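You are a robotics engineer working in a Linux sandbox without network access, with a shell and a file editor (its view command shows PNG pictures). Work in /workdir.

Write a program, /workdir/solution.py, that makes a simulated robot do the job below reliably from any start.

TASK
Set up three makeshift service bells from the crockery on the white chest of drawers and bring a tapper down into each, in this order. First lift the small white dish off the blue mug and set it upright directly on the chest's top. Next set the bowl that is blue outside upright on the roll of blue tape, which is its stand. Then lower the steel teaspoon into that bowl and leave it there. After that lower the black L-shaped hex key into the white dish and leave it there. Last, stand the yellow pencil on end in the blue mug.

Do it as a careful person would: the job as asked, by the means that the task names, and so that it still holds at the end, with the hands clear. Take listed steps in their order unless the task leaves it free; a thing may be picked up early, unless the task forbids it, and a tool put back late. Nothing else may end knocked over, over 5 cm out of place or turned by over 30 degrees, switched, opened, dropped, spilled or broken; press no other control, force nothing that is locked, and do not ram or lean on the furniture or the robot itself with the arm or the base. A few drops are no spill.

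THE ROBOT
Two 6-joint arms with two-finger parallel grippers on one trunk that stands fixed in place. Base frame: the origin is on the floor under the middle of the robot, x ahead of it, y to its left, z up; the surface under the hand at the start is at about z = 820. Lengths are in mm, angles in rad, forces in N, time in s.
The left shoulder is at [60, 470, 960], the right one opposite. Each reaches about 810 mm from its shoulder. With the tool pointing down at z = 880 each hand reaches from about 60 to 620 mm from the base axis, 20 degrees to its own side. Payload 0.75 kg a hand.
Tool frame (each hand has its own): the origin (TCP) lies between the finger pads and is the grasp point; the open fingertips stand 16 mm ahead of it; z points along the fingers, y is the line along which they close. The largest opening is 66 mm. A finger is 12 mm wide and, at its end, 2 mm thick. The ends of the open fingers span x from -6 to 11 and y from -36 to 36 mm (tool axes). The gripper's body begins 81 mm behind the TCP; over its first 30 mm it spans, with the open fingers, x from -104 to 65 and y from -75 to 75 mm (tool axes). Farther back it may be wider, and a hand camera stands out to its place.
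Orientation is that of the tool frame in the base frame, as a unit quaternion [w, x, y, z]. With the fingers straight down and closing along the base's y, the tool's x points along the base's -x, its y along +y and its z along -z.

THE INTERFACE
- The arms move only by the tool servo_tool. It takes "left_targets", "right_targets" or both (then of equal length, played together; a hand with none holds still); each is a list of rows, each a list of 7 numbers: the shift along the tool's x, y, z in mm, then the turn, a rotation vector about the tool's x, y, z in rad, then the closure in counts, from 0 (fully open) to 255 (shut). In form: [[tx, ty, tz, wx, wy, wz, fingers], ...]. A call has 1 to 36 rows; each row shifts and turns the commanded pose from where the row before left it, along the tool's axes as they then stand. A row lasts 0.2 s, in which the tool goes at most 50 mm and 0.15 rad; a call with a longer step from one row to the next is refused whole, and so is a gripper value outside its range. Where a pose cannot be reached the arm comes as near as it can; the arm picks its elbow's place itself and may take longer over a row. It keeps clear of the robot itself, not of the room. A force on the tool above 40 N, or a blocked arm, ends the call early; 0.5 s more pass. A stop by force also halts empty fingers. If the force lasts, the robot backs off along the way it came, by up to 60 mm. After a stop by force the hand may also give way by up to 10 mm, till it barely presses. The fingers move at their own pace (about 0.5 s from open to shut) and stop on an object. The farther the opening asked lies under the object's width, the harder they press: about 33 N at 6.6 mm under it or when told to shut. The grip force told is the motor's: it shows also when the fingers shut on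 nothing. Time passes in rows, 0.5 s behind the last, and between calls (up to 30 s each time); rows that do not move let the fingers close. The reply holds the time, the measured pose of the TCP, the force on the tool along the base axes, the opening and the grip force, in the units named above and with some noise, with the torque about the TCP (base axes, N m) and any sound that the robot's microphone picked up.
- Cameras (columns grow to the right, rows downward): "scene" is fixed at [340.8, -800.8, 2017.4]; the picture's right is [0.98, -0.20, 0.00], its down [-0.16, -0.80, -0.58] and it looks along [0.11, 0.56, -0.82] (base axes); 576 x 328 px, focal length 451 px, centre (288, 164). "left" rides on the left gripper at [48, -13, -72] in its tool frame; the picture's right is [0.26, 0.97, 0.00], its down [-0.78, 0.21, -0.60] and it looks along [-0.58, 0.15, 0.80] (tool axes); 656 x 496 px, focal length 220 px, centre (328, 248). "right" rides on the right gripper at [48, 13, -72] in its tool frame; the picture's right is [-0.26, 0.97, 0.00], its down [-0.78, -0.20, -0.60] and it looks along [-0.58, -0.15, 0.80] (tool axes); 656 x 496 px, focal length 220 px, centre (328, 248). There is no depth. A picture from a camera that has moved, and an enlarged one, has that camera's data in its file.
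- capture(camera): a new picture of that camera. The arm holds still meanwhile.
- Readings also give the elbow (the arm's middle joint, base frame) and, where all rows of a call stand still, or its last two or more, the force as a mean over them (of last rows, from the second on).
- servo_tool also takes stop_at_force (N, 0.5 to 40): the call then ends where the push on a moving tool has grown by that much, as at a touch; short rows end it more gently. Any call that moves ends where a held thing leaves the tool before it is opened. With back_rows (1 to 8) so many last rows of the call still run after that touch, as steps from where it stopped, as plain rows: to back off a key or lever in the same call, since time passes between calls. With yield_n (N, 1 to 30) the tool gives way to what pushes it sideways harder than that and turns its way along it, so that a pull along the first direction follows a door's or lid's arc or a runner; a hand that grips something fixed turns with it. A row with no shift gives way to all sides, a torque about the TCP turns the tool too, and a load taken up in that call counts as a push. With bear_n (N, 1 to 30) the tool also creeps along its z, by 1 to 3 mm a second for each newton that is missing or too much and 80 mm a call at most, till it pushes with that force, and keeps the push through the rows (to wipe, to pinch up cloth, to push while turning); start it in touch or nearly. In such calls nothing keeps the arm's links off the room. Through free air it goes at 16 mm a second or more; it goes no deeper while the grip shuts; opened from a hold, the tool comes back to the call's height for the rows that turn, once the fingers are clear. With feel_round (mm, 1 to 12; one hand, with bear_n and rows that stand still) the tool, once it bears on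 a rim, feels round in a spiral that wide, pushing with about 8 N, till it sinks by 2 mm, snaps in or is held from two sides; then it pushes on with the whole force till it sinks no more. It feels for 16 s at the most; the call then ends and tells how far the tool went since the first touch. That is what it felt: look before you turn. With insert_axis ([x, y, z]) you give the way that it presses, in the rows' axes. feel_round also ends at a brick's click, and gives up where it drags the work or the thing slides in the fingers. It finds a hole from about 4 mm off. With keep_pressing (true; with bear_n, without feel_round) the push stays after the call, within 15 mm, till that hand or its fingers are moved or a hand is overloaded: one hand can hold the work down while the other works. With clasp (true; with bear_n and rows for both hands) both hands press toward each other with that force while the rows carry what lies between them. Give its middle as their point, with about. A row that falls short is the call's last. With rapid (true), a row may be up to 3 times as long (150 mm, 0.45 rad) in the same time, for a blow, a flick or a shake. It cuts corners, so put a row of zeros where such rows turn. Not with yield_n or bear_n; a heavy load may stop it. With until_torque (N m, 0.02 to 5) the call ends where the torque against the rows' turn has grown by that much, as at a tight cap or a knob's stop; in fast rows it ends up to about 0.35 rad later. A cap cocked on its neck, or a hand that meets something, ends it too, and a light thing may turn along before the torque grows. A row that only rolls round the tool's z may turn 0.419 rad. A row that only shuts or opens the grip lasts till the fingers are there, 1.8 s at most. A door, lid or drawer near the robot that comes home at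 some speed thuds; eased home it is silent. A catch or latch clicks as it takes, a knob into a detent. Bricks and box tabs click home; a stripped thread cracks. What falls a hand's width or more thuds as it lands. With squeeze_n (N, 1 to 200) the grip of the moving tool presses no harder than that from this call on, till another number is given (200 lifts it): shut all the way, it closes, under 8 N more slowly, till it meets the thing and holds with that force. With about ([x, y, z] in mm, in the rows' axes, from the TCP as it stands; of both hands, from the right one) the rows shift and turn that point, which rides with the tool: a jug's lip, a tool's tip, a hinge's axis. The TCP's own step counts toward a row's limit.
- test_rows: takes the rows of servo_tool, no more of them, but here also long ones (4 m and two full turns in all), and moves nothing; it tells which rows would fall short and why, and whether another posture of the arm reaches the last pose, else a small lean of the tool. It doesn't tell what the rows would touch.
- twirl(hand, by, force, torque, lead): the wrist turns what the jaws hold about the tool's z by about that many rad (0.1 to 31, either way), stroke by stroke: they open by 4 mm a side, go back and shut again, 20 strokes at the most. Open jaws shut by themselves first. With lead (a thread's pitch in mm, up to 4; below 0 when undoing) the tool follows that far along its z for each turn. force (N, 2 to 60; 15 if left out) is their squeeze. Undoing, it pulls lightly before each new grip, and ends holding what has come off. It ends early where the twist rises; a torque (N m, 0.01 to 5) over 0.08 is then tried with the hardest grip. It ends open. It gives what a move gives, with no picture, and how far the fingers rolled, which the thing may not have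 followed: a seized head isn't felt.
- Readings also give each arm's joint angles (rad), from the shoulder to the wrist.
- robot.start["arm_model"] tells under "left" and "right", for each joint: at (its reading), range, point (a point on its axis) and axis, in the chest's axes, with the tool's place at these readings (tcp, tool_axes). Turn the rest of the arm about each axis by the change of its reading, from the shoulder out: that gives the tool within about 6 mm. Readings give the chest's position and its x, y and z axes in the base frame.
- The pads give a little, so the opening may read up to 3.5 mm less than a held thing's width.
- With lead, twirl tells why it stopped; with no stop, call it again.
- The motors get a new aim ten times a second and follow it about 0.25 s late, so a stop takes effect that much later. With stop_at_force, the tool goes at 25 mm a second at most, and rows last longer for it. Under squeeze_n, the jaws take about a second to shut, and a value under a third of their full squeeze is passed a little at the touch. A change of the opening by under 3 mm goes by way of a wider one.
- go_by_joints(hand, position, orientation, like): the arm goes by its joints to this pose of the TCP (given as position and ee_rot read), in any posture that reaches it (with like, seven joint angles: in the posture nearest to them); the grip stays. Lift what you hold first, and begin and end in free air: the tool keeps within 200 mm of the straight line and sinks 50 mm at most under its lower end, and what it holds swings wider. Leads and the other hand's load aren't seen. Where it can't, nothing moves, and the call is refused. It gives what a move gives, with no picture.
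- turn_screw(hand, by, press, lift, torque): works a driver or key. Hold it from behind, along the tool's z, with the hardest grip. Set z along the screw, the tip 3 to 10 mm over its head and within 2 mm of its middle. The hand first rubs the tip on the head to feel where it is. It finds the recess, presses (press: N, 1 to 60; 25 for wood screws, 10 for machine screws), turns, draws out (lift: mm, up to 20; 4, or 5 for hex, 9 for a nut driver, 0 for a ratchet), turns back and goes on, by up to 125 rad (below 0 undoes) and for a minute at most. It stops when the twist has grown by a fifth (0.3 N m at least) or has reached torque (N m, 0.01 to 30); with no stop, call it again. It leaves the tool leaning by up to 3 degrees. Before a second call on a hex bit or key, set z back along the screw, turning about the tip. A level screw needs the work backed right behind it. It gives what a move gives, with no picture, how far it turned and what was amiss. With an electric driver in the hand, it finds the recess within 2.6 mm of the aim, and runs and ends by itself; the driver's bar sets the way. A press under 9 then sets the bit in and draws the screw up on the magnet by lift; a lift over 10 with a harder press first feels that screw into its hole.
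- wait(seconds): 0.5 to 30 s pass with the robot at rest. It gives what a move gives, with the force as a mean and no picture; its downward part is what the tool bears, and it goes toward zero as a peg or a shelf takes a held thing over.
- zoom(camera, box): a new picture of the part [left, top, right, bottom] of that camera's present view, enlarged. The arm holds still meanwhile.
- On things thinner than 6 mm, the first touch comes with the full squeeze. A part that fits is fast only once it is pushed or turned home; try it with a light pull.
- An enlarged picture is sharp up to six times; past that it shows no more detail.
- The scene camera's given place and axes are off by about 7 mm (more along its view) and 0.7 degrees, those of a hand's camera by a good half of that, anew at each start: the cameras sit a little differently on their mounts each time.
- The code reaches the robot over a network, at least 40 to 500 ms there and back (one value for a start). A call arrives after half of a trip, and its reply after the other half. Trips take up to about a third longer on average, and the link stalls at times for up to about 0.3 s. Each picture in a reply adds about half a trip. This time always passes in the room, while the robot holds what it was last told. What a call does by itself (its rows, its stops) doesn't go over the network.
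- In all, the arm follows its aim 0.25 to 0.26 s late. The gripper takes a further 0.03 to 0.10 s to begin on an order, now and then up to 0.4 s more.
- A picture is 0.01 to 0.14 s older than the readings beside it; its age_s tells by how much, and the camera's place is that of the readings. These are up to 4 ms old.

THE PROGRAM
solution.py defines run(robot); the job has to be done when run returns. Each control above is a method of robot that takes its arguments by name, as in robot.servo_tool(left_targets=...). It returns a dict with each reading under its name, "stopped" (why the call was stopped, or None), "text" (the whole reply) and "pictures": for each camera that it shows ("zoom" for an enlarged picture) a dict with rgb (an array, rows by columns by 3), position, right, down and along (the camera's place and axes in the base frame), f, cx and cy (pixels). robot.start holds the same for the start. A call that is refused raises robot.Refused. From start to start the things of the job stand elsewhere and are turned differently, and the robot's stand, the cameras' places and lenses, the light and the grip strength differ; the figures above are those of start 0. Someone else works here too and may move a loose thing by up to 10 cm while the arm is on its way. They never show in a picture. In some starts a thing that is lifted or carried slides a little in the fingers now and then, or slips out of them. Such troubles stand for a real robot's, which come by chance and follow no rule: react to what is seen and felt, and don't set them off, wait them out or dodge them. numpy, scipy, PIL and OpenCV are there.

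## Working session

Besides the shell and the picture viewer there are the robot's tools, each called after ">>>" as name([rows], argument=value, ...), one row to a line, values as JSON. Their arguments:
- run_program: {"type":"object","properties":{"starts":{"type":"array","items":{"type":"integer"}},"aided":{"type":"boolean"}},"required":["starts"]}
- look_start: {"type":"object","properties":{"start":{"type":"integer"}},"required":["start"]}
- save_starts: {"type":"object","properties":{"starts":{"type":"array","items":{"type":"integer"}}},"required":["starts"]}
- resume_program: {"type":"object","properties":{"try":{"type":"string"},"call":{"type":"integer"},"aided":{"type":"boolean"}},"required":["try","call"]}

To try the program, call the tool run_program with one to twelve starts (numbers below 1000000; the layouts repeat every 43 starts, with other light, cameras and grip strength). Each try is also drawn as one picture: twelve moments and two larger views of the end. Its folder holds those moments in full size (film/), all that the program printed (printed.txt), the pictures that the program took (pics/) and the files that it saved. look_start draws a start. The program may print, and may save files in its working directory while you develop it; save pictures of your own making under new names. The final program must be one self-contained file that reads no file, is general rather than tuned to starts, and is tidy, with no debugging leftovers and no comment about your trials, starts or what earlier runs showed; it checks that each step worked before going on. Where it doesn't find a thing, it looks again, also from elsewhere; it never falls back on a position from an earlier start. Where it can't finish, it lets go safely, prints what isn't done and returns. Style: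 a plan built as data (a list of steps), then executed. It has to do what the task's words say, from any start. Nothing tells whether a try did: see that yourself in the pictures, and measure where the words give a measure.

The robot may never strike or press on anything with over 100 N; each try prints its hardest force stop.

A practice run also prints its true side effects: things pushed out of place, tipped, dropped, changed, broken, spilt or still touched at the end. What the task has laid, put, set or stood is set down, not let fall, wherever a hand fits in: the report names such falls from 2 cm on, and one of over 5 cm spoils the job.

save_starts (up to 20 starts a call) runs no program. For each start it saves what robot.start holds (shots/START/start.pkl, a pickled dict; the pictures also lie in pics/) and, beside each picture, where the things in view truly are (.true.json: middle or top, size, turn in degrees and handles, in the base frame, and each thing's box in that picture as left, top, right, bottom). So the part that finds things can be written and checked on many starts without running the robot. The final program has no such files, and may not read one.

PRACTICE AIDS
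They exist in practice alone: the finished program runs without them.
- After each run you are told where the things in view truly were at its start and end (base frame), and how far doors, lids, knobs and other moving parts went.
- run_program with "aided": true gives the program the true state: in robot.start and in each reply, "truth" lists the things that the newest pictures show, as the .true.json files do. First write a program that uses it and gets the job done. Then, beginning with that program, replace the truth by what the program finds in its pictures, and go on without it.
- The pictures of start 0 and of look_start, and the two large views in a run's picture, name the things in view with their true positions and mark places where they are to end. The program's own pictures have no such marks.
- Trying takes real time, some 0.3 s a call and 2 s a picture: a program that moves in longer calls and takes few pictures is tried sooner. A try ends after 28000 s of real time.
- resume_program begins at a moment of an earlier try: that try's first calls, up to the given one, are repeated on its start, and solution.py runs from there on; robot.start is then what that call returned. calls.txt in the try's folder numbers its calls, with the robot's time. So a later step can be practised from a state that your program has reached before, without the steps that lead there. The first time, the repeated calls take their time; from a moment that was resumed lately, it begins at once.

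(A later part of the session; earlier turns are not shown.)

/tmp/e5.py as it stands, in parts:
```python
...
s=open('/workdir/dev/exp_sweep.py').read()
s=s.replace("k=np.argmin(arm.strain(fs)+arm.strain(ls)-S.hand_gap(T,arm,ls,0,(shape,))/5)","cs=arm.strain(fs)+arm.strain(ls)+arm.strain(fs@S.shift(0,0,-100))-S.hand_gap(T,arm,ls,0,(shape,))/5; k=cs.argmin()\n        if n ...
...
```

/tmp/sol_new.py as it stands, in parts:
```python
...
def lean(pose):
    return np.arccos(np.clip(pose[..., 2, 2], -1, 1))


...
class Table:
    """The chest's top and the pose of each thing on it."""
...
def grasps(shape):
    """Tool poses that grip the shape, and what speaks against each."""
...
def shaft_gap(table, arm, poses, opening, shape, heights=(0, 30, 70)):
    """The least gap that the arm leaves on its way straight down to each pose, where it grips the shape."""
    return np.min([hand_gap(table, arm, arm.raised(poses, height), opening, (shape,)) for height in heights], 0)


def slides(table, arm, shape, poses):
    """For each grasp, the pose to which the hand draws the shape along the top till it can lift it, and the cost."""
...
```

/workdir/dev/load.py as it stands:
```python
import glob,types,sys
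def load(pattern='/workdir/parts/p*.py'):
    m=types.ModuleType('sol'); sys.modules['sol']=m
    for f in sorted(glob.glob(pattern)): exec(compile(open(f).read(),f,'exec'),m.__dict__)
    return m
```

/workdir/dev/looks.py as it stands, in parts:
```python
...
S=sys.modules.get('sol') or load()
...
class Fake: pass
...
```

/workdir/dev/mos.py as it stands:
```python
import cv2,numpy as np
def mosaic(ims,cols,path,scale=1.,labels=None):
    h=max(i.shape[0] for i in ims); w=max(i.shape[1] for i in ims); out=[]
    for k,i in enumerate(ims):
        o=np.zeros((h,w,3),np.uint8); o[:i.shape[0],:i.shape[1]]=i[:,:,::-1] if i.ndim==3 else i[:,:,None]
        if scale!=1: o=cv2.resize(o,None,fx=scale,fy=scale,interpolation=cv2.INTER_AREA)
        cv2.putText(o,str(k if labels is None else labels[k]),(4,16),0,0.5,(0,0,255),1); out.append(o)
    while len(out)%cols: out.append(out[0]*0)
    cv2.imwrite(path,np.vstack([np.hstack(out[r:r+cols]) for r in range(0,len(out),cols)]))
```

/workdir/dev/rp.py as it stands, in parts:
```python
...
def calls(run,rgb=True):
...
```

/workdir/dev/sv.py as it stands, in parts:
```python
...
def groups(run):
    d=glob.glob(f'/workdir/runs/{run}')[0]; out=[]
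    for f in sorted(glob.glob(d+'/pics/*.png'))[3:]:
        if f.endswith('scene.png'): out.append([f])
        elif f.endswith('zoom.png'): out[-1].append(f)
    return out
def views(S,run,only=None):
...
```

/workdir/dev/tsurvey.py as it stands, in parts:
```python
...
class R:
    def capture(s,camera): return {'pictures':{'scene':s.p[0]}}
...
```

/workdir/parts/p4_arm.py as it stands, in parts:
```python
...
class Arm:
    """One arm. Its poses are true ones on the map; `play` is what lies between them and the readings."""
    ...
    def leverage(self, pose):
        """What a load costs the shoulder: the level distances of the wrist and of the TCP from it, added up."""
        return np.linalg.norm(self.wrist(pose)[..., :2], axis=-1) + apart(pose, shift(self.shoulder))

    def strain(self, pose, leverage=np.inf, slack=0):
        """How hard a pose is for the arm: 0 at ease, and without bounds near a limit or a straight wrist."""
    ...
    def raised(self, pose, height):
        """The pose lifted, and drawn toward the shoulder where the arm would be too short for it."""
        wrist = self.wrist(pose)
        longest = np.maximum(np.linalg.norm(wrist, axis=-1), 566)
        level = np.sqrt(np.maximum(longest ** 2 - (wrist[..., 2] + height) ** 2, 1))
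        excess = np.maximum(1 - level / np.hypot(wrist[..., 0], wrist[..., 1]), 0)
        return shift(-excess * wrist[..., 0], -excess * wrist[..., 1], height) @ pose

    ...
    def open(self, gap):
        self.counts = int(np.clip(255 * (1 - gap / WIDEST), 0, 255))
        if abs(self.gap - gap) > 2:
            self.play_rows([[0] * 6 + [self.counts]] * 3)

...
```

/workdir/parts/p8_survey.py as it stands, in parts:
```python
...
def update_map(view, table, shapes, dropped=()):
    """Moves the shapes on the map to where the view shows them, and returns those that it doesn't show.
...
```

>>> run_program(starts=[216,217,218,219,220,221,222,223,224,225,226,227])

```text
start 216: the program ran to its end; ended at 118 s after 78 calls; force stops 0; side effects: none; picture: runs/050_start216/film.png
truly, at the start (base frame, mm): small dish middle [528.0, -140.0, 926.0], turned 90.0 degrees; white chest top top [511.0, 100.0, 820.0], turned -90.0 degrees; cereal bowl middle [661.0, -92.0, 854.0], turned 177.0 degrees; masking tape middle [573.0, 277.0, 832.0], turned 88.0 degrees; teaspoon middle [343.0, 93.0, 827.0], turned 100.0 degrees; hex key middle [400.0, 283.0, 822.0], turned -150.0 degrees; pencil middle [297.0, -105.0, 824.0], turned 97.0 degrees; mug middle [528.0, -122.0, 867.0], turned 90.0 degrees; lid middle [528.0, 450.0, 1030.0], turned -110.0 degrees
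truly, at the end (base frame, mm): small dish middle [473.0, 59.0, 831.0], turned 133.0 degrees; white chest top top [511.0, 100.0, 820.0], turned -90.0 degrees; cereal bowl middle [662.0, -9.0, 854.0], turned 178.0 degrees; masking tape middle [573.0, 277.0, 832.0], turned 88.0 degrees; teaspoon middle [343.0, 93.0, 827.0], turned 100.0 degrees; hex key middle [400.0, 283.0, 822.0], turned -150.0 degrees; pencil middle [297.0, -105.0, 824.0], turned 97.0 degrees; mug middle [527.0, -122.0, 867.0], turned 90.0 degrees
truly, parts that move: top white chest drawer slides from 0 (shut) to 343 (open) mm: 0 at the start, 0 to 0 on the way, 0 at the end; second white chest drawer slides from 0 (shut) to 343 (open) mm: 0 at the start, 0 to 0 on the way, 0 at the end
The bowl has been moved.
Setback: the move has to be planned anew.
Not done: set the blue bowl upright on the roll of tape.
Not done: lower the teaspoon into the bowl.
Not done: lower the hex key into the dish.
Not done: stand the pencil on end in the mug.

start 217: the program ran to its end; ended at 432 s after 297 calls; force stops 0; side effects: none; picture: runs/050_start217/film.png
truly, at the start (base frame, mm): small dish middle [470.0, -180.0, 926.0], turned 90.0 degrees; white chest top top [511.0, 200.0, 820.0], turned -90.0 degrees; cereal bowl middle [640.0, -123.0, 854.0], turned -162.0 degrees; masking tape middle [549.0, 95.0, 832.0], turned 39.0 degrees; teaspoon middle [354.0, 32.0, 827.0], turned -174.0 degrees; hex key middle [353.0, 119.0, 822.0], turned 9.0 degrees; pencil middle [352.0, -33.0, 824.0], turned 12.0 degrees; mug middle [470.0, -162.0, 867.0], turned 90.0 degrees; lid middle [470.0, 410.0, 1030.0], turned -110.0 degrees; water bottle middle [470.0, 410.0, 926.0],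 turned -110.0 degrees
truly, at the end (base frame, mm): small dish middle [368.0, -125.0, 831.0], turned 88.0 degrees; cereal bowl middle [552.0, 96.0, 870.0], turned 151.0 degrees; masking tape middle [552.0, 96.0, 832.0], turned 39.0 degrees; teaspoon middle [577.0, 90.0, 883.0], turned 165.0 degrees; hex key middle [377.0, -139.0, 838.0], turned 119.0 degrees; pencil middle [470.0, -162.0, 898.0], turned -81.0 degrees; mug middle [469.0, -163.0, 867.0], turned 90.0 degrees; lid middle [470.0, 410.0, 1030.0], turned -110.0 degrees
truly, parts that move: top white chest drawer slides from 0 (shut) to 343 (open) mm: 0 at the start, 0 to 0 on the way, 0 at the end; second white chest drawer slides from 0 (shut) to 343 (open) mm: 0 at the start, 0 to 0 on the way, 0 at the end
The three bells are set up, each with its tapper.

start 218: the program ran to its end; ended at 458 s after 295 calls; force stops 0; side effects: none; picture: runs/050_start218/film.png
truly, at the start (base frame, mm): small dish middle [556.0, -140.0, 926.0], turned 90.0 degrees; white chest top top [511.0, 100.0, 820.0], turned -90.0 degrees; cereal bowl middle [585.0, 27.0, 854.0], turned 177.0 degrees; masking tape middle [645.0, 302.0, 832.0], turned 32.0 degrees; teaspoon middle [479.0, 191.0, 827.0], turned 26.0 degrees; hex key middle [319.0, 190.0, 822.0], turned -138.0 degrees; pencil middle [452.0, 12.0, 824.0], turned -66.0 degrees; mug middle [556.0, -122.0, 867.0], turned 90.0 degrees
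truly, at the end (base frame, mm): small dish middle [370.0, -92.0, 831.0], turned 92.0 degrees; white chest top top [511.0, 100.0, 820.0], turned -90.0 degrees; cereal bowl middle [645.0, 303.0, 871.0], turned -142.0 degrees; masking tape middle [645.0, 303.0, 832.0], turned 32.0 degrees; teaspoon middle [662.0, 292.0, 885.0], turned 150.0 degrees; hex key middle [385.0, -101.0, 838.0], turned 149.0 degrees; pencil middle [536.0, -135.0, 898.0], turned 167.0 degrees; mug middle [555.0, -122.0, 867.0], turned 91.0 degrees
truly, parts that move: top white chest drawer slides from 0 (shut) to 343 (open) mm: 0 at the start, 0 to 0 on the way, 0 at the end; second white chest drawer slides from 0 (shut) to 343 (open) mm: 0 at the start, 0 to 0 on the way, 0 at the end
The three bells are set up, each with its tapper.

start 219: the program ran to its end; ended at 626 s after 399 calls; force stops 0; side effects: none; picture: runs/050_start219/film.png
truly, at the start (base frame, mm): small dish middle [470.0, -228.0, 926.0], turned 90.0 degrees; white chest top top [511.0, 100.0, 820.0], turned -90.0 degrees; cereal bowl middle [625.0, -103.0, 854.0], turned -81.0 degrees; masking tape middle [471.0, 175.0, 832.0], turned -15.0 degrees; teaspoon middle [468.0, -37.0, 827.0], turned 82.0 degrees; hex key middle [319.0, 114.0, 822.0], turned -131.0 degrees; pencil middle [345.0, -155.0, 824.0], turned -43.0 degrees; mug middle [470.0, -210.0, 867.0], turned 90.0 degrees; lid middle [470.0, 362.0, 1030.0], turned -110.0 degrees; water bottle middle [470.0, 362.0, 926.0], turned -110.0 degrees
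truly, at the end (base frame, mm): small dish middle [359.0, -279.0, 831.0], turned 80.0 degrees; white chest top top [511.0, 100.0, 820.0], turned -90.0 degrees; cereal bowl middle [471.0, 174.0, 870.0], turned -74.0 degrees; masking tape middle [470.0, 174.0, 832.0], turned -15.0 degrees; teaspoon middle [466.0, 148.0, 883.0], turned 74.0 degrees; hex key middle [366.0, -269.0, 839.0], turned -106.0 degrees; pencil middle [470.0, -212.0, 898.0], turned -79.0 degrees; mug middle [471.0, -212.0, 867.0], turned 90.0 degrees; lid middle [470.0, 362.0, 1030.0], turned -110.0 degrees; water bottle middle [470.0, 362.0, 926.0], turned -110.0 degrees
truly, parts that move: top white chest drawer slides from 0 (shut) to 343 (open) mm: 0 at the start, 0 to 0 on the way, 0 at the end; second white chest drawer slides from 0 (shut) to 343 (open) mm: 0 at the start, 0 to 0 on the way, 0 at the end
Setback: the dish has slipped from the fingers.
Setback: the spoon has slipped from the fingers.
The three bells are set up, each with its tapper.

start 220: the program ran to its end; ended at 581 s after 302 calls; force stops 0; side effects: none; picture: runs/050_start220/film.png
truly, at the start (base frame, mm): small dish middle [470.0, -211.0, 926.0], turned 90.0 degrees; white chest top top [511.0, 200.0, 820.0], turned -90.0 degrees; cereal bowl middle [641.0, -129.0, 854.0], turned -155.0 degrees; masking tape middle [562.0, 96.0, 832.0], turned 48.0 degrees; teaspoon middle [398.0, -44.0, 827.0], turned -96.0 degrees; hex key middle [340.0, 93.0, 822.0], turned -68.0 degrees; pencil middle [328.0, -176.0, 824.0], turned 85.0 degrees; mug middle [470.0, -193.0, 867.0], turned 90.0 degrees; lid middle [470.0, 379.0, 1030.0], turned -110.0 degrees; water bottle middle [470.0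, 379.0, 926.0], turned -110.0 degrees
truly, at the end (base frame, mm): small dish middle [397.0, 139.0, 831.0], turned 50.0 degrees; white chest top top [511.0, 200.0, 820.0], turned -90.0 degrees; cereal bowl middle [563.0, 93.0, 871.0], turned -156.0 degrees; masking tape middle [562.0, 93.0, 832.0], turned 48.0 degrees; teaspoon middle [589.0, 77.0, 884.0], turned 149.0 degrees; hex key middle [395.0, 153.0, 838.0], turned -76.0 degrees; pencil middle [479.0, -227.0, 898.0], turned 127.0 degrees; mug middle [469.0, -194.0, 867.0], turned 92.0 degrees; lid middle [470.0, 379.0, 1030.0], turned -110.0 degrees; water bottle middle [470.0, 379.0, 926.0], turned -110.0 degrees
truly, parts that move: top white chest drawer slides from 0 (shut) to 343 (open) mm: 0 at the start, 0 to 0 on the way, 0 at the end; second white chest drawer slides from 0 (shut) to 343 (open) mm: 0 at the start, 0 to 0 on the way, 0 at the end
The three bells are set up, each with its tapper.

start 221: the program ran to its end; ended at 592 s after 374 calls; force stops 1, the hardest at 40 N; side effects: hex key was dropped, not set down; picture: runs/050_start221/film.png
truly, at the start (base frame, mm): small dish middle [470.0, -252.0, 926.0], turned 90.0 degrees; white chest top top [511.0, 100.0, 820.0], turned -90.0 degrees; cereal bowl middle [641.0, -123.0, 854.0], turned -15.0 degrees; masking tape middle [492.0, 92.0, 832.0], turned -80.0 degrees; teaspoon middle [345.0, -31.0, 827.0], turned 169.0 degrees; hex key middle [328.0, 186.0, 822.0], turned -57.0 degrees; pencil middle [344.0, -219.0, 824.0], turned -42.0 degrees; mug middle [470.0, -234.0, 867.0], turned 90.0 degrees; lid middle [470.0, 338.0, 1030.0], turned -110.0 degrees; water bottle middle [470.0, 338.0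, 926.0], turned -110.0 degrees
truly, at the end (base frame, mm): small dish middle [366.0, 86.0, 831.0], turned -137.0 degrees; white chest top top [511.0, 100.0, 820.0], turned -90.0 degrees; cereal bowl middle [561.0, 58.0, 870.0], turned -21.0 degrees; masking tape middle [561.0, 58.0, 832.0], turned -79.0 degrees; teaspoon middle [587.0, 51.0, 883.0], turned 163.0 degrees; hex key middle [32.0, 219.0, 48.0], turned -13.0 degrees; pencil middle [344.0, -219.0, 824.0], turned -42.0 degrees; mug middle [470.0, -234.0, 867.0], turned 90.0 degrees; lid middle [470.0, 338.0, 1030.0], turned -110.0 degrees; water bottle middle [470.0, 338.0, 926.0], turned -110.0 degrees
truly, parts that move: top white chest drawer slides from 0 (shut) to 343 (open) mm: 0 at the start, 0 to 0 on the way, 0 at the end; second white chest drawer slides from 0 (shut) to 343 (open) mm: 0 at the start, 0 to 0 on the way, 0 at the end
Setback: the bowl has slid in the fingers.
Setback: the hex key has slipped from the fingers.
Setback: the hex key doesn't show where it was.
Setback: the hex key doesn't show where it was.
Not done: lower the hex key into the dish.
Not done: stand the pencil on end in the mug.

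start 222: the program ran to its end; ended at 412 s after 259 calls; force stops 0; side effects: none; picture: runs/050_start222/film.png
truly, at the start (base frame, mm): small dish middle [590.0, -40.0, 926.0], turned 90.0 degrees; white chest top top [511.0, 200.0, 820.0], turned -90.0 degrees; cereal bowl middle [650.0, 110.0, 854.0], turned 90.0 degrees; masking tape middle [631.0, 390.0, 832.0], turned -126.0 degrees; teaspoon middle [361.0, 185.0, 827.0], turned -163.0 degrees; hex key middle [360.0, 297.0, 822.0], turned -67.0 degrees; pencil middle [504.0, -32.0, 824.0], turned 87.0 degrees; mug middle [590.0, -22.0, 867.0], turned 90.0 degrees
truly, at the end (base frame, mm): small dish middle [368.0, 16.0, 831.0], turned 64.0 degrees; white chest top top [511.0, 200.0, 820.0], turned -90.0 degrees; cereal bowl middle [633.0, 389.0, 870.0], turned 127.0 degrees; masking tape middle [633.0, 390.0, 832.0], turned -126.0 degrees; teaspoon middle [657.0, 396.0, 883.0], turned -164.0 degrees; hex key middle [375.0, 28.0, 838.0], turned -121.0 degrees; pencil middle [608.0, -37.0, 897.0], turned -168.0 degrees; mug middle [591.0, -23.0, 867.0], turned 88.0 degrees
truly, parts that move: top white chest drawer slides from 0 (shut) to 343 (open) mm: 0 at the start, 0 to 0 on the way, 0 at the end; second white chest drawer slides from 0 (shut) to 343 (open) mm: 0 at the start, 0 to 0 on the way, 0 at the end
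The three bells are set up, each with its tapper.

start 223: the program ran to its end; ended at 604 s after 365 calls; force stops 0; side effects: none; picture: runs/050_start223/film.png
truly, at the start (base frame, mm): small dish middle [520.0, -317.0, 926.0], turned 90.0 degrees; white chest top top [561.0, 100.0, 820.0], turned -90.0 degrees; cereal bowl middle [655.0, -173.0, 854.0], turned 173.0 degrees; masking tape middle [541.0, 102.0, 832.0], turned -29.0 degrees; teaspoon middle [397.0, -83.0, 827.0], turned 12.0 degrees; hex key middle [425.0, -21.0, 822.0], turned 4.0 degrees; pencil middle [401.0, -272.0, 824.0], turned -61.0 degrees; mug middle [520.0, -299.0, 867.0], turned 90.0 degrees; lid middle [520.0, 273.0, 1030.0], turned -110.0 degrees; water bottle middle [520.0, 273.0, 926.0], turned -110.0 degrees
truly, at the end (base frame, mm): small dish middle [456.0, -170.0, 831.0], turned 83.0 degrees; cereal bowl middle [538.0, 106.0, 871.0], turned 172.0 degrees; masking tape middle [539.0, 105.0, 832.0], turned -29.0 degrees; teaspoon middle [554.0, 85.0, 882.0], turned 119.0 degrees; hex key middle [448.0, -181.0, 838.0], turned 44.0 degrees; pencil middle [523.0, -299.0, 898.0], turned -98.0 degrees; mug middle [520.0, -299.0, 867.0], turned 90.0 degrees
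truly, parts that move: top white chest drawer slides from 0 (shut) to 343 (open) mm: 0 at the start, 0 to 0 on the way, 0 at the end; second white chest drawer slides from 0 (shut) to 343 (open) mm: 0 at the start, 0 to 0 on the way, 0 at the end
Setback: the hex key has slipped from the fingers.
The three bells are set up, each with its tapper.

start 224: the program ran to its end; ended at 533 s after 297 calls; force stops 0; side effects: none; picture: runs/050_start224/film.png
truly, at the start (base frame, mm): small dish middle [470.0, -154.0, 926.0], turned 90.0 degrees; white chest top top [511.0, 150.0, 820.0], turned -90.0 degrees; cereal bowl middle [631.0, -59.0, 854.0], turned 147.0 degrees; masking tape middle [582.0, 196.0, 832.0], turned 96.0 degrees; teaspoon middle [301.0, 140.0, 827.0], turned 89.0 degrees; hex key middle [454.0, 144.0, 822.0], turned -73.0 degrees; pencil middle [384.0, -132.0, 824.0], turned 81.0 degrees; mug middle [470.0, -136.0, 867.0], turned 90.0 degrees; lid middle [470.0, 436.0, 1030.0], turned -110.0 degrees; water bottle middle [470.0, 436.0, 926.0], turned -110.0 degrees
truly, at the end (base frame, mm): small dish middle [365.0, 25.0, 831.0], turned 122.0 degrees; white chest top top [511.0, 150.0, 820.0], turned -90.0 degrees; cereal bowl middle [586.0, 195.0, 870.0], turned 125.0 degrees; masking tape middle [586.0, 194.0, 832.0], turned 96.0 degrees; teaspoon middle [600.0, 172.0, 883.0], turned 121.0 degrees; hex key middle [377.0, 36.0, 838.0], turned -135.0 degrees; pencil middle [482.0, -163.0, 898.0], turned 143.0 degrees; mug middle [463.0, -135.0, 867.0], turned 102.0 degrees; lid middle [470.0, 436.0, 1030.0], turned -110.0 degrees
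truly, parts that move: top white chest drawer slides from 0 (shut) to 343 (open) mm: 0 at the start, 0 to 0 on the way, 0 at the end; second white chest drawer slides from 0 (shut) to 343 (open) mm: 0 at the start, 0 to 0 on the way, 0 at the end
The three bells are set up, each with its tapper.

start 225: the program ran to its end; ended at 482 s after 254 calls; force stops 0; side effects: none; picture: runs/050_start225/film.png
truly, at the start (base frame, mm): small dish middle [564.0, -40.0, 926.0], turned 90.0 degrees; white chest top top [511.0, 200.0, 820.0], turned -90.0 degrees; cereal bowl middle [624.0, 110.0, 854.0], turned 90.0 degrees; masking tape middle [670.0, 377.0, 832.0], turned -178.0 degrees; teaspoon middle [366.0, 266.0, 827.0], turned -82.0 degrees; hex key middle [563.0, 280.0, 822.0], turned 75.0 degrees; pencil middle [396.0, 100.0, 824.0], turned -25.0 degrees; mug middle [564.0, -22.0, 867.0], turned 90.0 degrees
truly, at the end (base frame, mm): small dish middle [369.0, 20.0, 831.0], turned 90.0 degrees; white chest top top [511.0, 200.0, 820.0], turned -90.0 degrees; cereal bowl middle [667.0, 379.0, 870.0], turned 122.0 degrees; masking tape middle [667.0, 379.0, 832.0], turned -179.0 degrees; teaspoon middle [690.0, 384.0, 884.0], turned -165.0 degrees; hex key middle [369.0, 8.0, 838.0], turned 90.0 degrees; pencil middle [569.0, -58.0, 898.0], turned 114.0 degrees; mug middle [564.0, -22.0, 867.0], turned 90.0 degrees
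truly, parts that move: top white chest drawer slides from 0 (shut) to 343 (open) mm: 0 at the start, 0 to 0 on the way, 0 at the end; second white chest drawer slides from 0 (shut) to 343 (open) mm: 0 at the start, 0 to 0 on the way, 0 at the end
The three bells are set up, each with its tapper.

start 226: the program ran to its end; ended at 413 s after 245 calls; force stops 0; side effects: none; picture: runs/050_start226/film.png
truly, at the start (base frame, mm): small dish middle [544.0, -90.0, 926.0], turned 90.0 degrees; white chest top top [511.0, 150.0, 820.0], turned -90.0 degrees; cereal bowl middle [604.0, 60.0, 854.0], turned 90.0 degrees; masking tape middle [627.0, 236.0, 832.0], turned 19.0 degrees; teaspoon middle [355.0, 137.0, 827.0], turned -81.0 degrees; hex key middle [461.0, 249.0, 822.0], turned 152.0 degrees; pencil middle [444.0, 38.0, 824.0], turned -91.0 degrees; mug middle [544.0, -72.0, 867.0], turned 90.0 degrees
truly, at the end (base frame, mm): small dish middle [358.0, -11.0, 831.0], turned 91.0 degrees; white chest top top [511.0, 150.0, 820.0], turned -90.0 degrees; cereal bowl middle [627.0, 238.0, 870.0], turned 92.0 degrees; masking tape middle [627.0, 238.0, 832.0], turned 19.0 degrees; teaspoon middle [653.0, 237.0, 883.0], turned -180.0 degrees; hex key middle [374.0, -21.0, 838.0], turned 150.0 degrees; pencil middle [559.0, -99.0, 898.0], turned 151.0 degrees; mug middle [543.0, -72.0, 867.0], turned 90.0 degrees
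truly, parts that move: top white chest drawer slides from 0 (shut) to 343 (open) mm: 0 at the start, 0 to 0 on the way, 0 at the end; second white chest drawer slides from 0 (shut) to 343 (open) mm: 0 at the start, 0 to 0 on the way, 0 at the end
The bowl has been moved.
Setback: the move has to be planned anew.
The three bells are set up, each with its tapper.

start 227: the program ran to its end; ended at 472 s after 368 calls; force stops 0; side effects: dish was dropped, not set down; small dish was let fall 7 cm into its place; picture: runs/050_start227/film.png
truly, at the start (base frame, mm): small dish middle [470.0, -207.0, 926.0], turned 90.0 degrees; white chest top top [511.0, 200.0, 820.0], turned -90.0 degrees; cereal bowl middle [645.0, -74.0, 854.0], turned 172.0 degrees; masking tape middle [524.0, 223.0, 832.0], turned -108.0 degrees; teaspoon middle [312.0, 117.0, 827.0], turned -105.0 degrees; hex key middle [389.0, 219.0, 822.0], turned 76.0 degrees; pencil middle [352.0, -177.0, 824.0], turned -113.0 degrees; mug middle [470.0, -189.0, 867.0], turned 90.0 degrees; lid middle [470.0, 383.0, 1030.0], turned -110.0 degrees; water bottle middle [470.0, 383.0, 926.0], turned -110.0 degrees
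truly, at the end (base frame, mm): small dish middle [366.0, -10.0, 831.0], turned 123.0 degrees; white chest top top [511.0, 200.0, 820.0], turned -90.0 degrees; cereal bowl middle [524.0, 223.0, 870.0], turned -162.0 degrees; masking tape middle [524.0, 223.0, 832.0], turned -108.0 degrees; teaspoon middle [538.0, 245.0, 883.0], turned -121.0 degrees; hex key middle [351.0, -6.0, 838.0], turned -16.0 degrees; pencil middle [472.0, -188.0, 897.0], turned -94.0 degrees; mug middle [471.0, -188.0, 867.0], turned 90.0 degrees; lid middle [470.0, 383.0, 1030.0], turned -110.0 degrees; water bottle middle [470.0, 383.0, 926.0], turned -110.0 degrees
truly, parts that move: top white chest drawer slides from 0 (shut) to 343 (open) mm: 0 at the start, 0 to 0 on the way, 0 at the end; second white chest drawer slides from 0 (shut) to 343 (open) mm: 0 at the start, 0 to 0 on the way, 0 at the end
Setback: the dish has slipped from the fingers.
The three bells are set up, each with its tapper.
```

View /workdir/runs/050_start227/film.png

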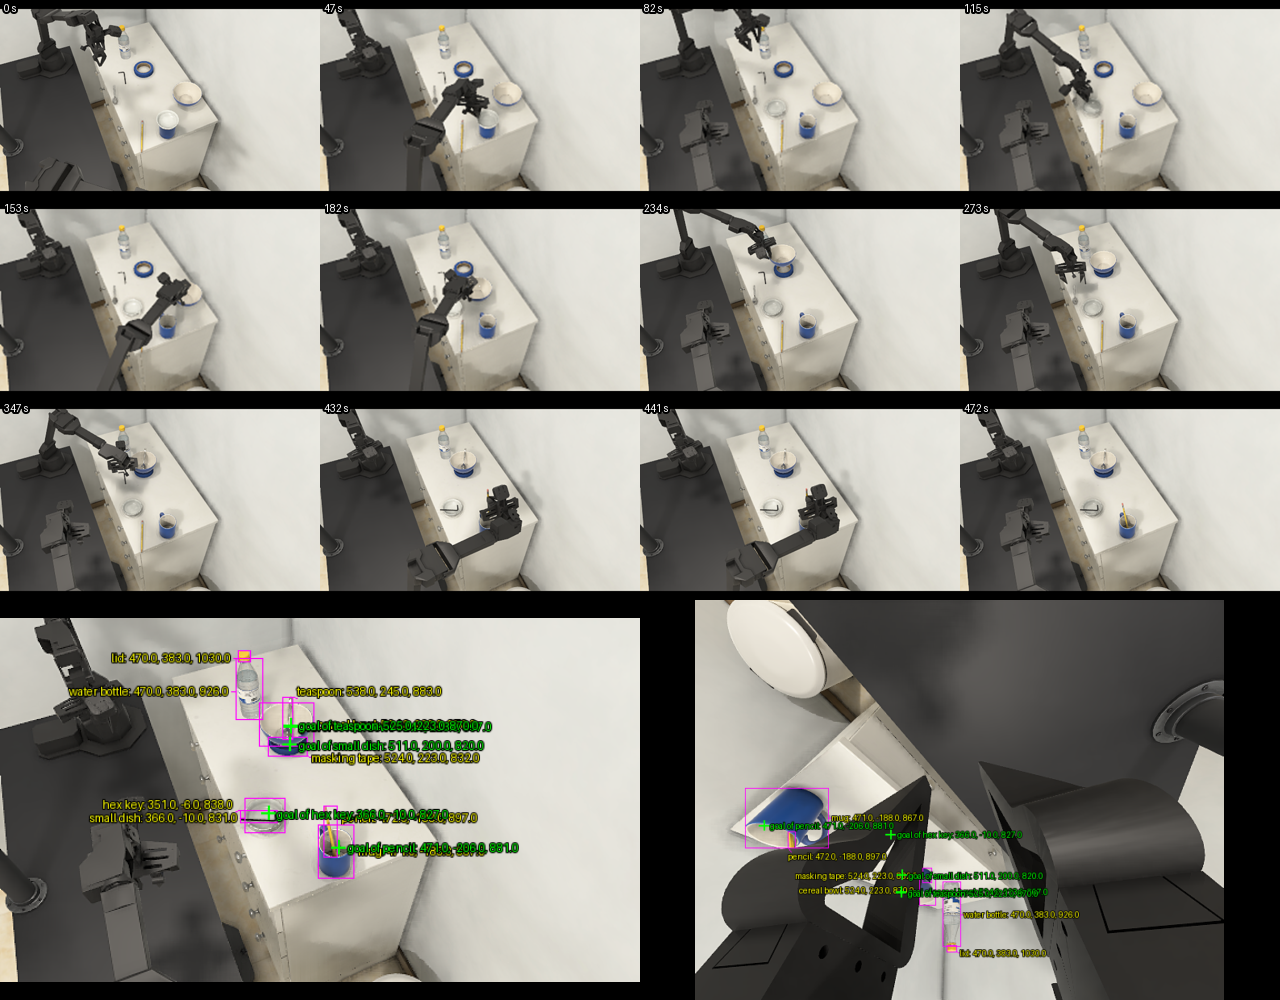

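```bash
cd /workdir; for s in 227 221 219; do echo == $s; python - <<E
import itertools
L=[l.split() for l in open('runs/050_start$s/calls.txt') if l[0].isdigit()]
print(' '.join('%s:%s%s'%(g[0][0],k[0],len(g)) +('@%.0f'%float(g[0][1]) if k=='capture' else '') for k,g in ((k,list(g)) for k,g in itertools.groupby(L,lambda l:l[3]))))
E
ls runs/050_start$s/pics | grep png | grep -v zoom | sed 's/.png//' | tr '\n' ' '; done
```

```text
== 227
1:s4 5:c1@10 6:z4 10:s1 11:c1@33 12:s1 13:c1@36 14:z4 18:c1@37 19:s1 20:c1@39 21:s6 27:c1@49 28:s6 34:c1@62 35:z4 39:s1 40:c1@82 41:s1 42:c1@87 43:z4 47:c1@88 48:s1 49:c1@91 50:s6 56:c1@100 57:s1 58:c1@102 59:z4 63:s2 65:c1@107 66:s1 67:c1@108 68:s14 82:c1@128 83:z4 87:s4 91:c1@145 92:z4 96:c1@147 97:s1 98:c1@149 99:s10 109:c1@164 110:s6 116:c1@173 117:z4 121:s2 123:c2@178 125:s14 139:c1@199 140:z4 144:s2 146:c1@211 147:z4 151:c1@212 152:s1 153:c1@216 154:s7 161:c1@228 162:s3 165:c2@234 167:z4 171:s2 173:c2@238 175:s14 189:c1@258 190:z4 194:s2 196:c1@273 197:z4 201:c1@274 202:s1 203:c1@281 204:s10 214:c1@301 215:s4 219:c2@310 221:z4 225:s2 227:c2@314 229:s16 245:c1@338 246:z4 250:s2 252:c1@347 253:z4 257:c1@348 258:s1 259:c1@350 260:s11 271:c1@366 272:s3 275:c1@374 276:s2 278:c2@377 280:s12 292:c1@394 293:z4 297:s2 299:c1@401 300:z4 304:c1@403 305:s1 306:c1@405 307:s11 318:c1@420 319:s4 323:c2@432 325:z4 329:s1 330:c2@436 332:z4 336:s1 337:c2@441 339:z4 343:s2 345:c2@445 347:s17 364:c1@472 365:z4
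000_left 000_right 000_scene 006_scene 013_right 015_scene 020_right 022_right 031_right 040_scene 047_left 049_scene 054_left 056_left 065_left 067_scene 074_left 077_left 094_scene 105_scene 110_right 112_right 125_right 133_scene 140_right 141_right 158_scene 166_scene 171_left 173_left 182_left 186_left 187_scene 194_left 195_left 211_scene 219_scene 224_left 226_left 238_left 244_left 245_scene 252_left 253_left 271_scene 278_scene 283_left 285_left 298_left 302_left 305_left 306_left 320_scene 327_scene 332_right 334_right 346_right 352_right 353_scene 359_right 360_scene 366_right 367_scene 374_right 375_right 394_scene == 221
1:s4 5:c1@10 6:z2 8:s1 9:c1@36 10:s1 11:c1@39 12:z2 14:c1@41 15:s1 16:c1@43 17:s6 23:c1@53 24:s3 27:c1@64 28:z2 30:s2 32:c1@69 33:s4 37:c1@74 38:s14 52:c1@95 53:z2 55:s4 59:c1@105 60:z2 62:c1@107 63:s4 67:c1@113 68:s6 74:c1@123 75:s1 76:c1@126 77:z2 79:s4 83:c2@133 85:s12 97:c1@153 98:z2 100:s4 104:c1@164 105:z2 107:c1@166 108:s1 109:c1@168 110:s6 116:c1@178 117:s8 125:c1@191 126:z2 128:s2 130:c1@196 131:s2 133:c1@199 134:s15 149:c1@222 150:z2 152:s1 153:c1@227 154:s3 157:c1@234 158:z2 160:c1@235 161:s3 164:c1@240 165:s13 178:c1@260 179:s9 188:c2@275 190:z2 192:s5 197:c2@285 199:z2 201:s1 202:c2@288 204:s15 219:c1@311 220:z2 222:s4 226:c1@321 227:z2 229:c1@322 230:s4 234:c1@331 235:s15 250:c1@354 251:s3 254:c2@361 256:z2 258:s3 261:c2@366 263:s15 278:c1@391 279:z2 281:s2 283:c1@397 284:z2 286:c1@399 287:s3 290:c1@404 291:s13 304:c1@425 305:z2 307:s2 309:c1@433 310:s3 313:c1@442 314:s2 316:c1@453 317:s3 320:c1@464 321:s2 323:c1@472 324:s2 326:c1@479 327:z2 329:c1@481 330:s2 332:c1@488 333:z2 335:s1 336:c1@494 337:s2 339:c1@503 340:s2 342:c1@513 343:s2 345:c1@522 346:s2 348:c1@530 349:s2 351:c1@538 352:z2 354:c1@540 355:s2 357:c1@547 358:z2 360:s1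 361:c1@552 362:s2 364:c1@561 365:s2 367:c1@571 368:s2 370:c1@580 371:s2 373:c1@588 374:s1
000_left 000_right 000_scene 006_scene 011_right 013_scene 016_right 018_right 027_right 032_scene 037_right 043_right 062_scene 070_scene 073_right 079_right 087_right 090_scene 098_right 099_right 114_scene 122_scene 125_right 127_right 135_right 145_scene 150_right 153_right 171_scene 175_left 180_scene 183_left 187_left 202_left 213_left 214_scene 222_left 223_scene 227_left 228_left 245_scene 252_scene 255_left 260_left 277_left 282_left 283_scene 289_left 290_left 307_scene 312_scene 315_left 319_left 334_scene 339_left 343_left 347_left 351_right 354_right 358_scene 361_left 364_scene 368_left 371_left 374_left 378_right 381_right 384_scene 387_left 390_scene 394_left 397_left 400_left 404_right 407_right == 219
1:s4 5:c1@10 6:z2 8:s1 9:c1@38 10:s1 11:c1@40 12:z2 14:c1@42 15:s1 16:c1@44 17:s11 28:c1@63 29:z2 31:s2 33:c1@87 34:z2 36:c1@88 37:s1 38:c1@91 39:s7 46:c1@102 47:s1 48:c1@106 49:z2 51:s2 53:c1@110 54:s1 55:c1@112 56:s11 67:c1@129 68:z2 70:s4 74:c1@148 75:z2 77:c1@149 78:s1 79:c1@151 80:s8 88:c1@163 89:s8 97:c1@176 98:z2 100:s2 102:c1@181 103:s2 105:c1@184 106:s18 124:c1@212 125:z2 127:s1 128:c1@228 129:s1 130:c1@232 131:s2 133:c1@238 134:z2 136:c1@239 137:s1 138:c1@242 139:s6 145:c1@252 146:s1 147:c2@256 149:z2 151:s2 153:c2@260 155:s13 168:c1@280 169:z2 171:s2 173:c1@294 174:z2 176:c1@295 177:s4 181:c1@304 182:s17 199:c1@340 200:z2 202:s4 206:c1@350 207:z2 209:c1@351 210:s4 214:c1@362 215:s12 227:c1@386 228:s1 229:c1@389 230:z2 232:s3 235:c2@395 237:s13 250:c1@416 251:z2 253:s4 257:c1@425 258:z2 260:c1@426 261:s4 265:c1@438 266:s12 278:c1@460 279:s4 283:c1@468 284:s2 286:c2@471 288:s16 304:c1@495 305:z2 307:s2 309:c1@504 310:z2 312:c1@505 313:s2 315:c1@508 316:s13 329:c1@527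 330:s1 331:c1@534 332:s2 334:c2@537 336:s13 349:c1@557 350:z2 352:s2 354:c1@565 355:z2 357:c1@566 358:s1 359:c1@568 360:s10 370:c1@584 371:s3 374:c2@595 376:z2 378:s1 379:c2@598 381:s16 397:c1@626 398:z2
000_left 000_right 000_scene 006_scene 011_right 013_scene 016_right 018_right 034_scene 040_scene 043_right 045_right 055_right 058_scene 063_right 066_right 080_scene 089_scene 092_right 094_right 104_right 115_scene 120_right 123_right 145_scene 150_left 152_left 155_scene 158_left 160_left 168_left 170_left 171_scene 176_left 177_left 192_scene 197_scene 200_right 205_right 225_scene 232_scene 235_right 240_right 254_right 256_scene 262_right 263_right 278_scene 285_scene 288_left 293_left 307_left 312_left 315_left 317_left 334_scene 339_scene 342_right 345_right 359_right 362_right 365_right 366_right 380_scene 385_scene 388_right 390_right 401_right 405_right 407_scene 411_right 412_right 429_scene 
```

```bash
cd /workdir; python - <<'E'
import sys; sys.path.insert(0,'dev')
from mos import mosaic
import cv2
d='runs/050_start227/pics/'
ns=['022_right','031_right','054_left','056_left','065_left','074_left','077_left','../film/03_115s','094_scene']
mosaic([cv2.imread(d+n+'.png')[:,:,::-1] for n in ns],3,'/tmp/m.png',0.7,ns)
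d='runs/050_start221/pics/'
ns=['307_scene','312_scene','315_left','319_left','334_scene','339_left']
mosaic([cv2.imread(d+n+'.png')[:,:,::-1] for n in ns],3,'/tmp/m2.png',0.7,ns)
E
sed -n 21,35p runs/050_start227/calls.txt | tr '\n' ';'; echo; sed -n 67,83p runs/050_start227/calls.txt | tr '\n' ';'; echo;  sed -n 290,305p runs/050_start221/calls.txt | tr '\n' ';'; sed -n 113,120p parts/p2_shapes.py; grep -n "class Key" -A8 parts/p2_shapes.py
```

```text
21 41.3 s servo_tool;22 42.7 s servo_tool;23 44.1 s servo_tool;24 45.2 s servo_tool;25 47.4 s servo_tool;26 49.0 s servo_tool;27 49.0 s capture;28 53.4 s servo_tool;29 54.8 s servo_tool;30 56.1 s servo_tool;31 57.3 s servo_tool;32 58.5 s servo_tool;33 61.6 s servo_tool;34 61.7 s capture;35 61.8 s zoom;
67 108.5 s capture;68 110.2 s servo_tool;69 111.3 s servo_tool;70 112.5 s servo_tool;71 113.7 s servo_tool;72 114.8 s servo_tool;73 116.0 s servo_tool;74 117.2 s servo_tool;75 118.4 s servo_tool;76 119.5 s servo_tool;77 120.7 s servo_tool;78 121.9 s servo_tool;79 123.2 s servo_tool;80 124.6 s servo_tool;81 128.2 s servo_tool;82 128.2 s capture;83 128.4 s zoom;
290 404.2 s capture;291 406.2 s servo_tool;292 407.9 s servo_tool;293 409.1 s servo_tool;294 410.3 s servo_tool;295 411.6 s servo_tool;296 412.8 s servo_tool;297 414.1 s servo_tool;298 415.3 s servo_tool;299 417.5 s servo_tool;300 419.1 s servo_tool;301 420.6 s servo_tool;302 422.0 s servo_tool;303 424.9 s servo_tool;304 425.1 s capture;305 425.3 s zoom;

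class Dish(Round):
    name = "dish"
    section, half = [(0, 2), (36, 2), (43, 7), (46, 13), (48, 21)], 2.0
    grips = [(45.0, 9.8, 17, tilt) for tilt in (-45, -30, -15, 0, 15, 30, 45)]
    opening, thickness = 30, (1, 9)

213:class Key(Slim):
214-    """The short leg is at the +x end and points along +y; with the other face up, the frame's z points down."""
215-    name = "hex key"
216-    spine = [(-45, 0, 2.5, 2.7), (38, 0, 2.5, 2.7), (45, 7, 2.5, 2.7), (45, 31, 2.5, 2.7)]
217-    faces = shift(0, [0, 31], [0, 5]) @ turn("x", [0, np.pi])
218-    lies = np.vstack([Slim.lies @ face for face in faces])
219-    rolls = (0, -30, -65, -115, -150, 180)
220-    holds, opening = (-20, -8, 6), 26
221-
```

View /tmp/m.png

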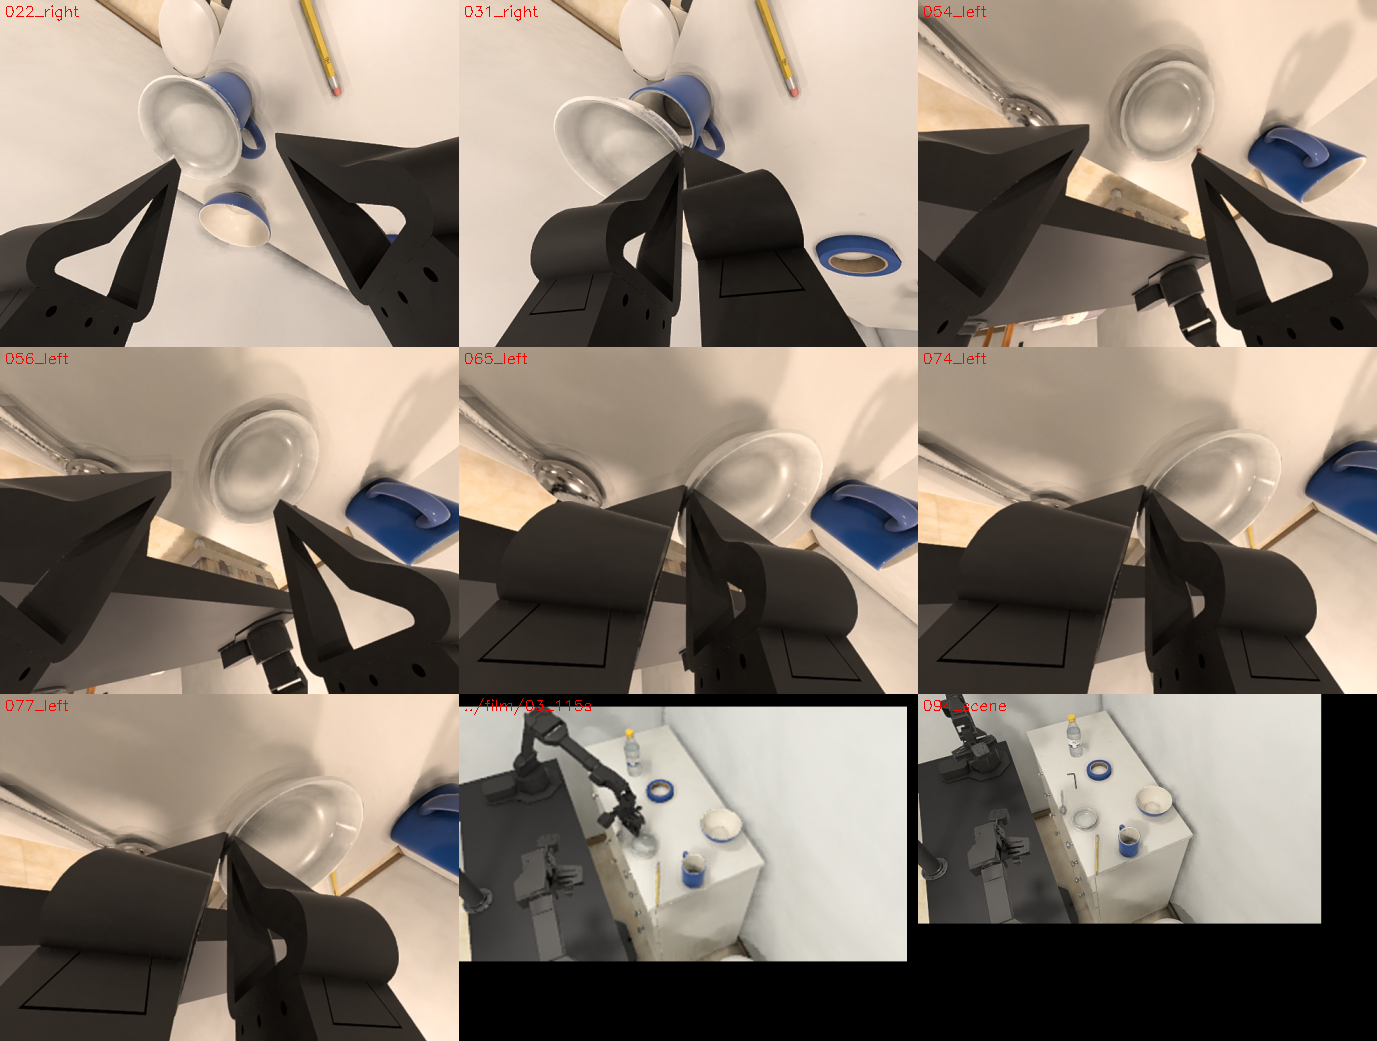

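View /tmp/m2.png

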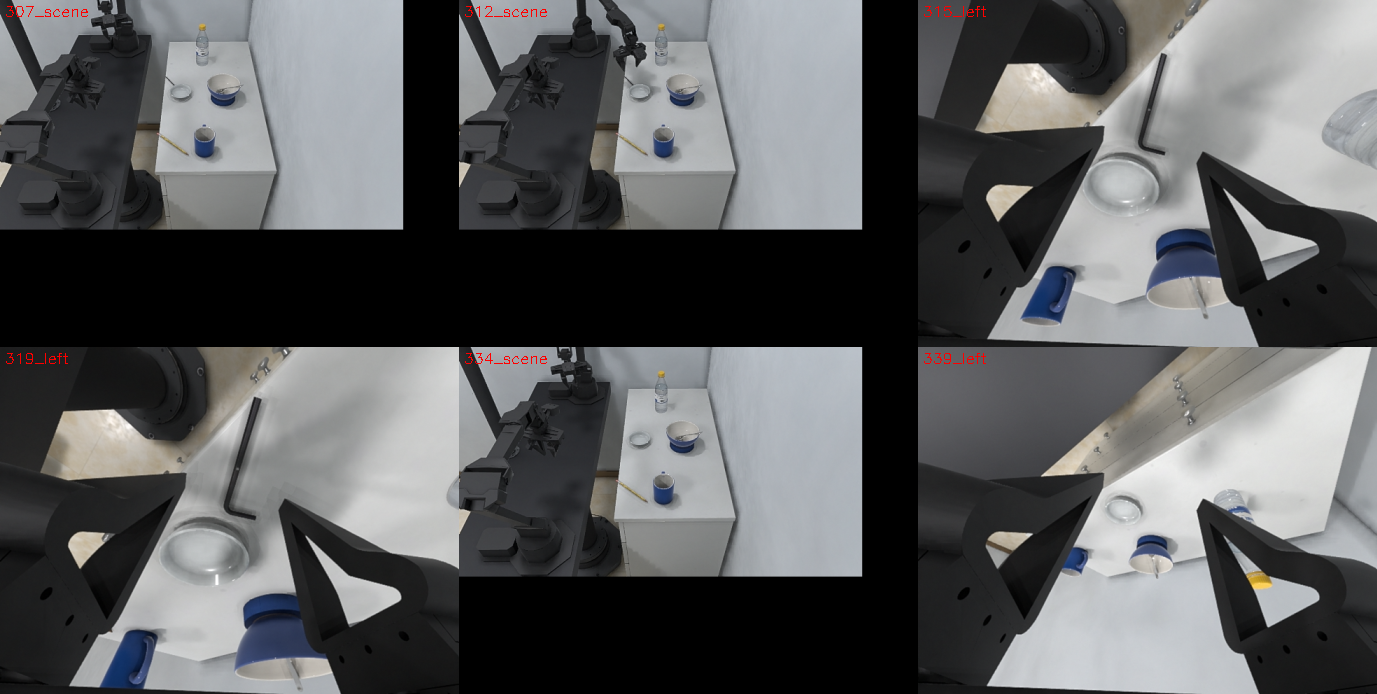

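```bash
cd /workdir; cat > solution.py <<'E'
import numpy as np
from scipy.spatial.transform import Rotation
def run(robot):
    r=robot.start
    h='left' if r['left_finger_gap']<r['right_finger_gap'] else 'right'
    def show(r):
        c=robot.capture(camera=h)
        print(r[h+'_position'],r[h+'_finger_gap'],r[h+'_grip_force'],r.get('stopped'),[(t['name'],t['centre'],t['foot_top_z'],t['yaw'],t['tilt']) for t in c['truth'] if t['name'] in (('small dish','hex key') if h=='left' else ('small dish',))])
    print(r['text'][-300:]); show(r)
    w,x,y,z=r[h+'_ee_rot']; R=Rotation.from_quat([x,y,z,w]).as_matrix(); print(R.round(2))
    for k in range(4):
        r=robot.servo_tool(**{h+'_targets':[[*(R.T@[0,0,15]),0,0,0,255]]}); show(r)
E
cat > dev/t216d.py <<'E'
import sys; sys.path.insert(0,'/workdir/dev')
from looks import *; import sv,pickle,time
t=None; r=Fake(); r.start=pickle.load(open('/workdir/shots/216/start.pkl','rb')); arms=[S.Arm(r,h) for h in('left','right')]
ns=[int(os.path.basename(g[0]).split('_')[0]) for g in sv.groups('050_start216')]
for n,v,cam in sv.views(S,'050_start216',ns[-1:]):
    t=t or S.Table(cam.top)
    for sh in (S.ROUND_THINGS,S.SLIM_THINGS): S.update_map(v,t,sh)
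print({s.name:P[:3,3] for s,P in t.things.items()})
pickle.dump((t.top,{s.name:P for s,P in t.things.items()}),open('out/k216.pkl','wb'))
for a in arms:
    P,c=S.grasps(S.BOWL); P=t.things[S.BOWL]@P; st=a.strain(P); ok=np.isfinite(st); P=P[ok]
    e,sl=S.slides(t,a,S.BOWL,P); g=S.shaft_gap(t,a,P,36,S.BOWL); r=a.strain(a.raised(e,60),1220)
    print(a.hand,ok.sum())
    for k in np.argsort(st[ok])[:12]: print('  ',P[k,:3,3],'tilt %.0f strain %.1f lev %.0f gap %.0f slide %.1f raise %.1f'%(180-S.lean(P[k])/S.DEG,st[ok][k],a.leverage(P[k]),g[k],sl[k],r[k]))
E
python dev/t216d.py
```

```text
{'mug': array([ 522.4, -144.6,  820. ]), 'tape': array([568.4, 270.6, 820.2]), 'bottle': array([524. , 440.4, 820.2]), 'pencil': array([ 290.1, -106.9,  820. ]), 'hex key': array([387.8, 289.4, 820. ]), 'spoon': array([336.6,  85.9, 820. ]), 'dish': array([467.8,  51.4, 820. ]), 'bowl': array([657.9, -14.1, 820.2])}
left 0
right 8
   [649.3 -85.5 878.7] tilt 47 strain 0.4 lev 1276 gap -6 slide inf raise 0.3
   [586.9  -4.2 879.1] tilt 47 strain 0.4 lev 1276 gap -12 slide inf raise 0.3
   [592.   13.8 879.2] tilt 47 strain 0.5 lev 1294 gap -19 slide 2.2 raise 0.4
   [668.  -85.3 878.7] tilt 47 strain 0.5 lev 1294 gap -11 slide inf raise 0.3
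   [587.1  -2.4 878.9] tilt 41 strain 1.4 lev 1288 gap -8 slide inf raise 0.4
   [651.1 -85.8 878.6] tilt 41 strain 1.4 lev 1288 gap -0 slide inf raise 0.4
   [631.2 -80.8 878.7] tilt 47 strain 1.8 lev 1277 gap -6 slide inf raise 0.4
   [586.7 -22.9 879. ] tilt 47 strain 1.9 lev 1278 gap -7 slide inf raise 0.4
```

>>> resume_program(try="050_start227", call=25, aided=true)

```text
start 227: the program ran to its end; ended at 51 s after 9 calls; force stops 0; side effects: dish is still touched; picture: runs/051_start227/film.png
truly, at the start (base frame, mm): small dish middle [470.0, -207.0, 926.0], turned 90.0 degrees; white chest top top [511.0, 200.0, 820.0], turned -90.0 degrees; cereal bowl middle [645.0, -74.0, 854.0], turned 172.0 degrees; masking tape middle [524.0, 223.0, 832.0], turned -108.0 degrees; teaspoon middle [312.0, 117.0, 827.0], turned -105.0 degrees; hex key middle [389.0, 219.0, 822.0], turned 76.0 degrees; pencil middle [352.0, -177.0, 824.0], turned -113.0 degrees; mug middle [470.0, -189.0, 867.0], turned 90.0 degrees; lid middle [470.0, 383.0, 1030.0], turned -110.0 degrees; water bottle middle [470.0, 383.0, 926.0], turned -110.0 degrees
truly, at the end (base frame, mm): small dish middle [470.0, -206.0, 966.0], turned 94.0 degrees; white chest top top [511.0, 200.0, 820.0], turned -90.0 degrees; cereal bowl middle [645.0, -74.0, 854.0], turned 172.0 degrees; masking tape middle [524.0, 223.0, 832.0], turned -108.0 degrees; teaspoon middle [312.0, 117.0, 827.0], turned -105.0 degrees; hex key middle [389.0, 219.0, 822.0], turned 76.0 degrees; pencil middle [352.0, -177.0, 824.0], turned -113.0 degrees; mug middle [471.0, -188.0, 867.0], turned 90.0 degrees; lid middle [470.0, 383.0, 1030.0], turned -110.0 degrees
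truly, parts that move: top white chest drawer slides from 0 (shut) to 343 (open) mm: 0 at the start, 0 to 0 on the way, 0 at the end
gap: 2.2
right_grip_force: 32.6
right_joint angles: [0.773, 0.456, 0.0, 1.36, -0.251, 1.337, 0.019]
right_elbow: [191.2, -338.2, 1203.6]
right joints allow a turn about the tool's z of: [2.967, -2.967]
chest position: [0.2, -0.0, 959.8]
chest axes: [[1.0, 0.0, 0.0], [0.0, 1.0, 0.0], [0.0, 0.0, 1.0]]
[434.6, -171.9, 936.8] 2.2 32.6 None [('small dish', [472.0, -204.0, 927.0], [912.0, 941.0], 95.0, 3)]
[[-0.69 -0.71  0.17]
 [-0.73  0.67 -0.17]
 [ 0.01 -0.24 -0.97]]
[432.3, -173.3, 941.1] 2.2 33.8 None [('small dish', [470.0, -206.0, 931.0], [915.0, 946.0], 95.0, 4)]
[432.5, -173.2, 951.4] 2.2 33.1 None [('small dish', [469.0, -206.0, 941.0], [925.0, 957.0], 95.0, 4)]
[432.5, -173.0, 962.3] 2.2 33.0 None [('small dish', [469.0, -206.0, 952.0], [935.0, 969.0], 95.0, 5)]
[433.1, -172.2, 976.2] 2.2 32.9 None [('small dish', [470.0, -206.0, 966.0], [949.0, 982.0], 94.0, 5)]
```

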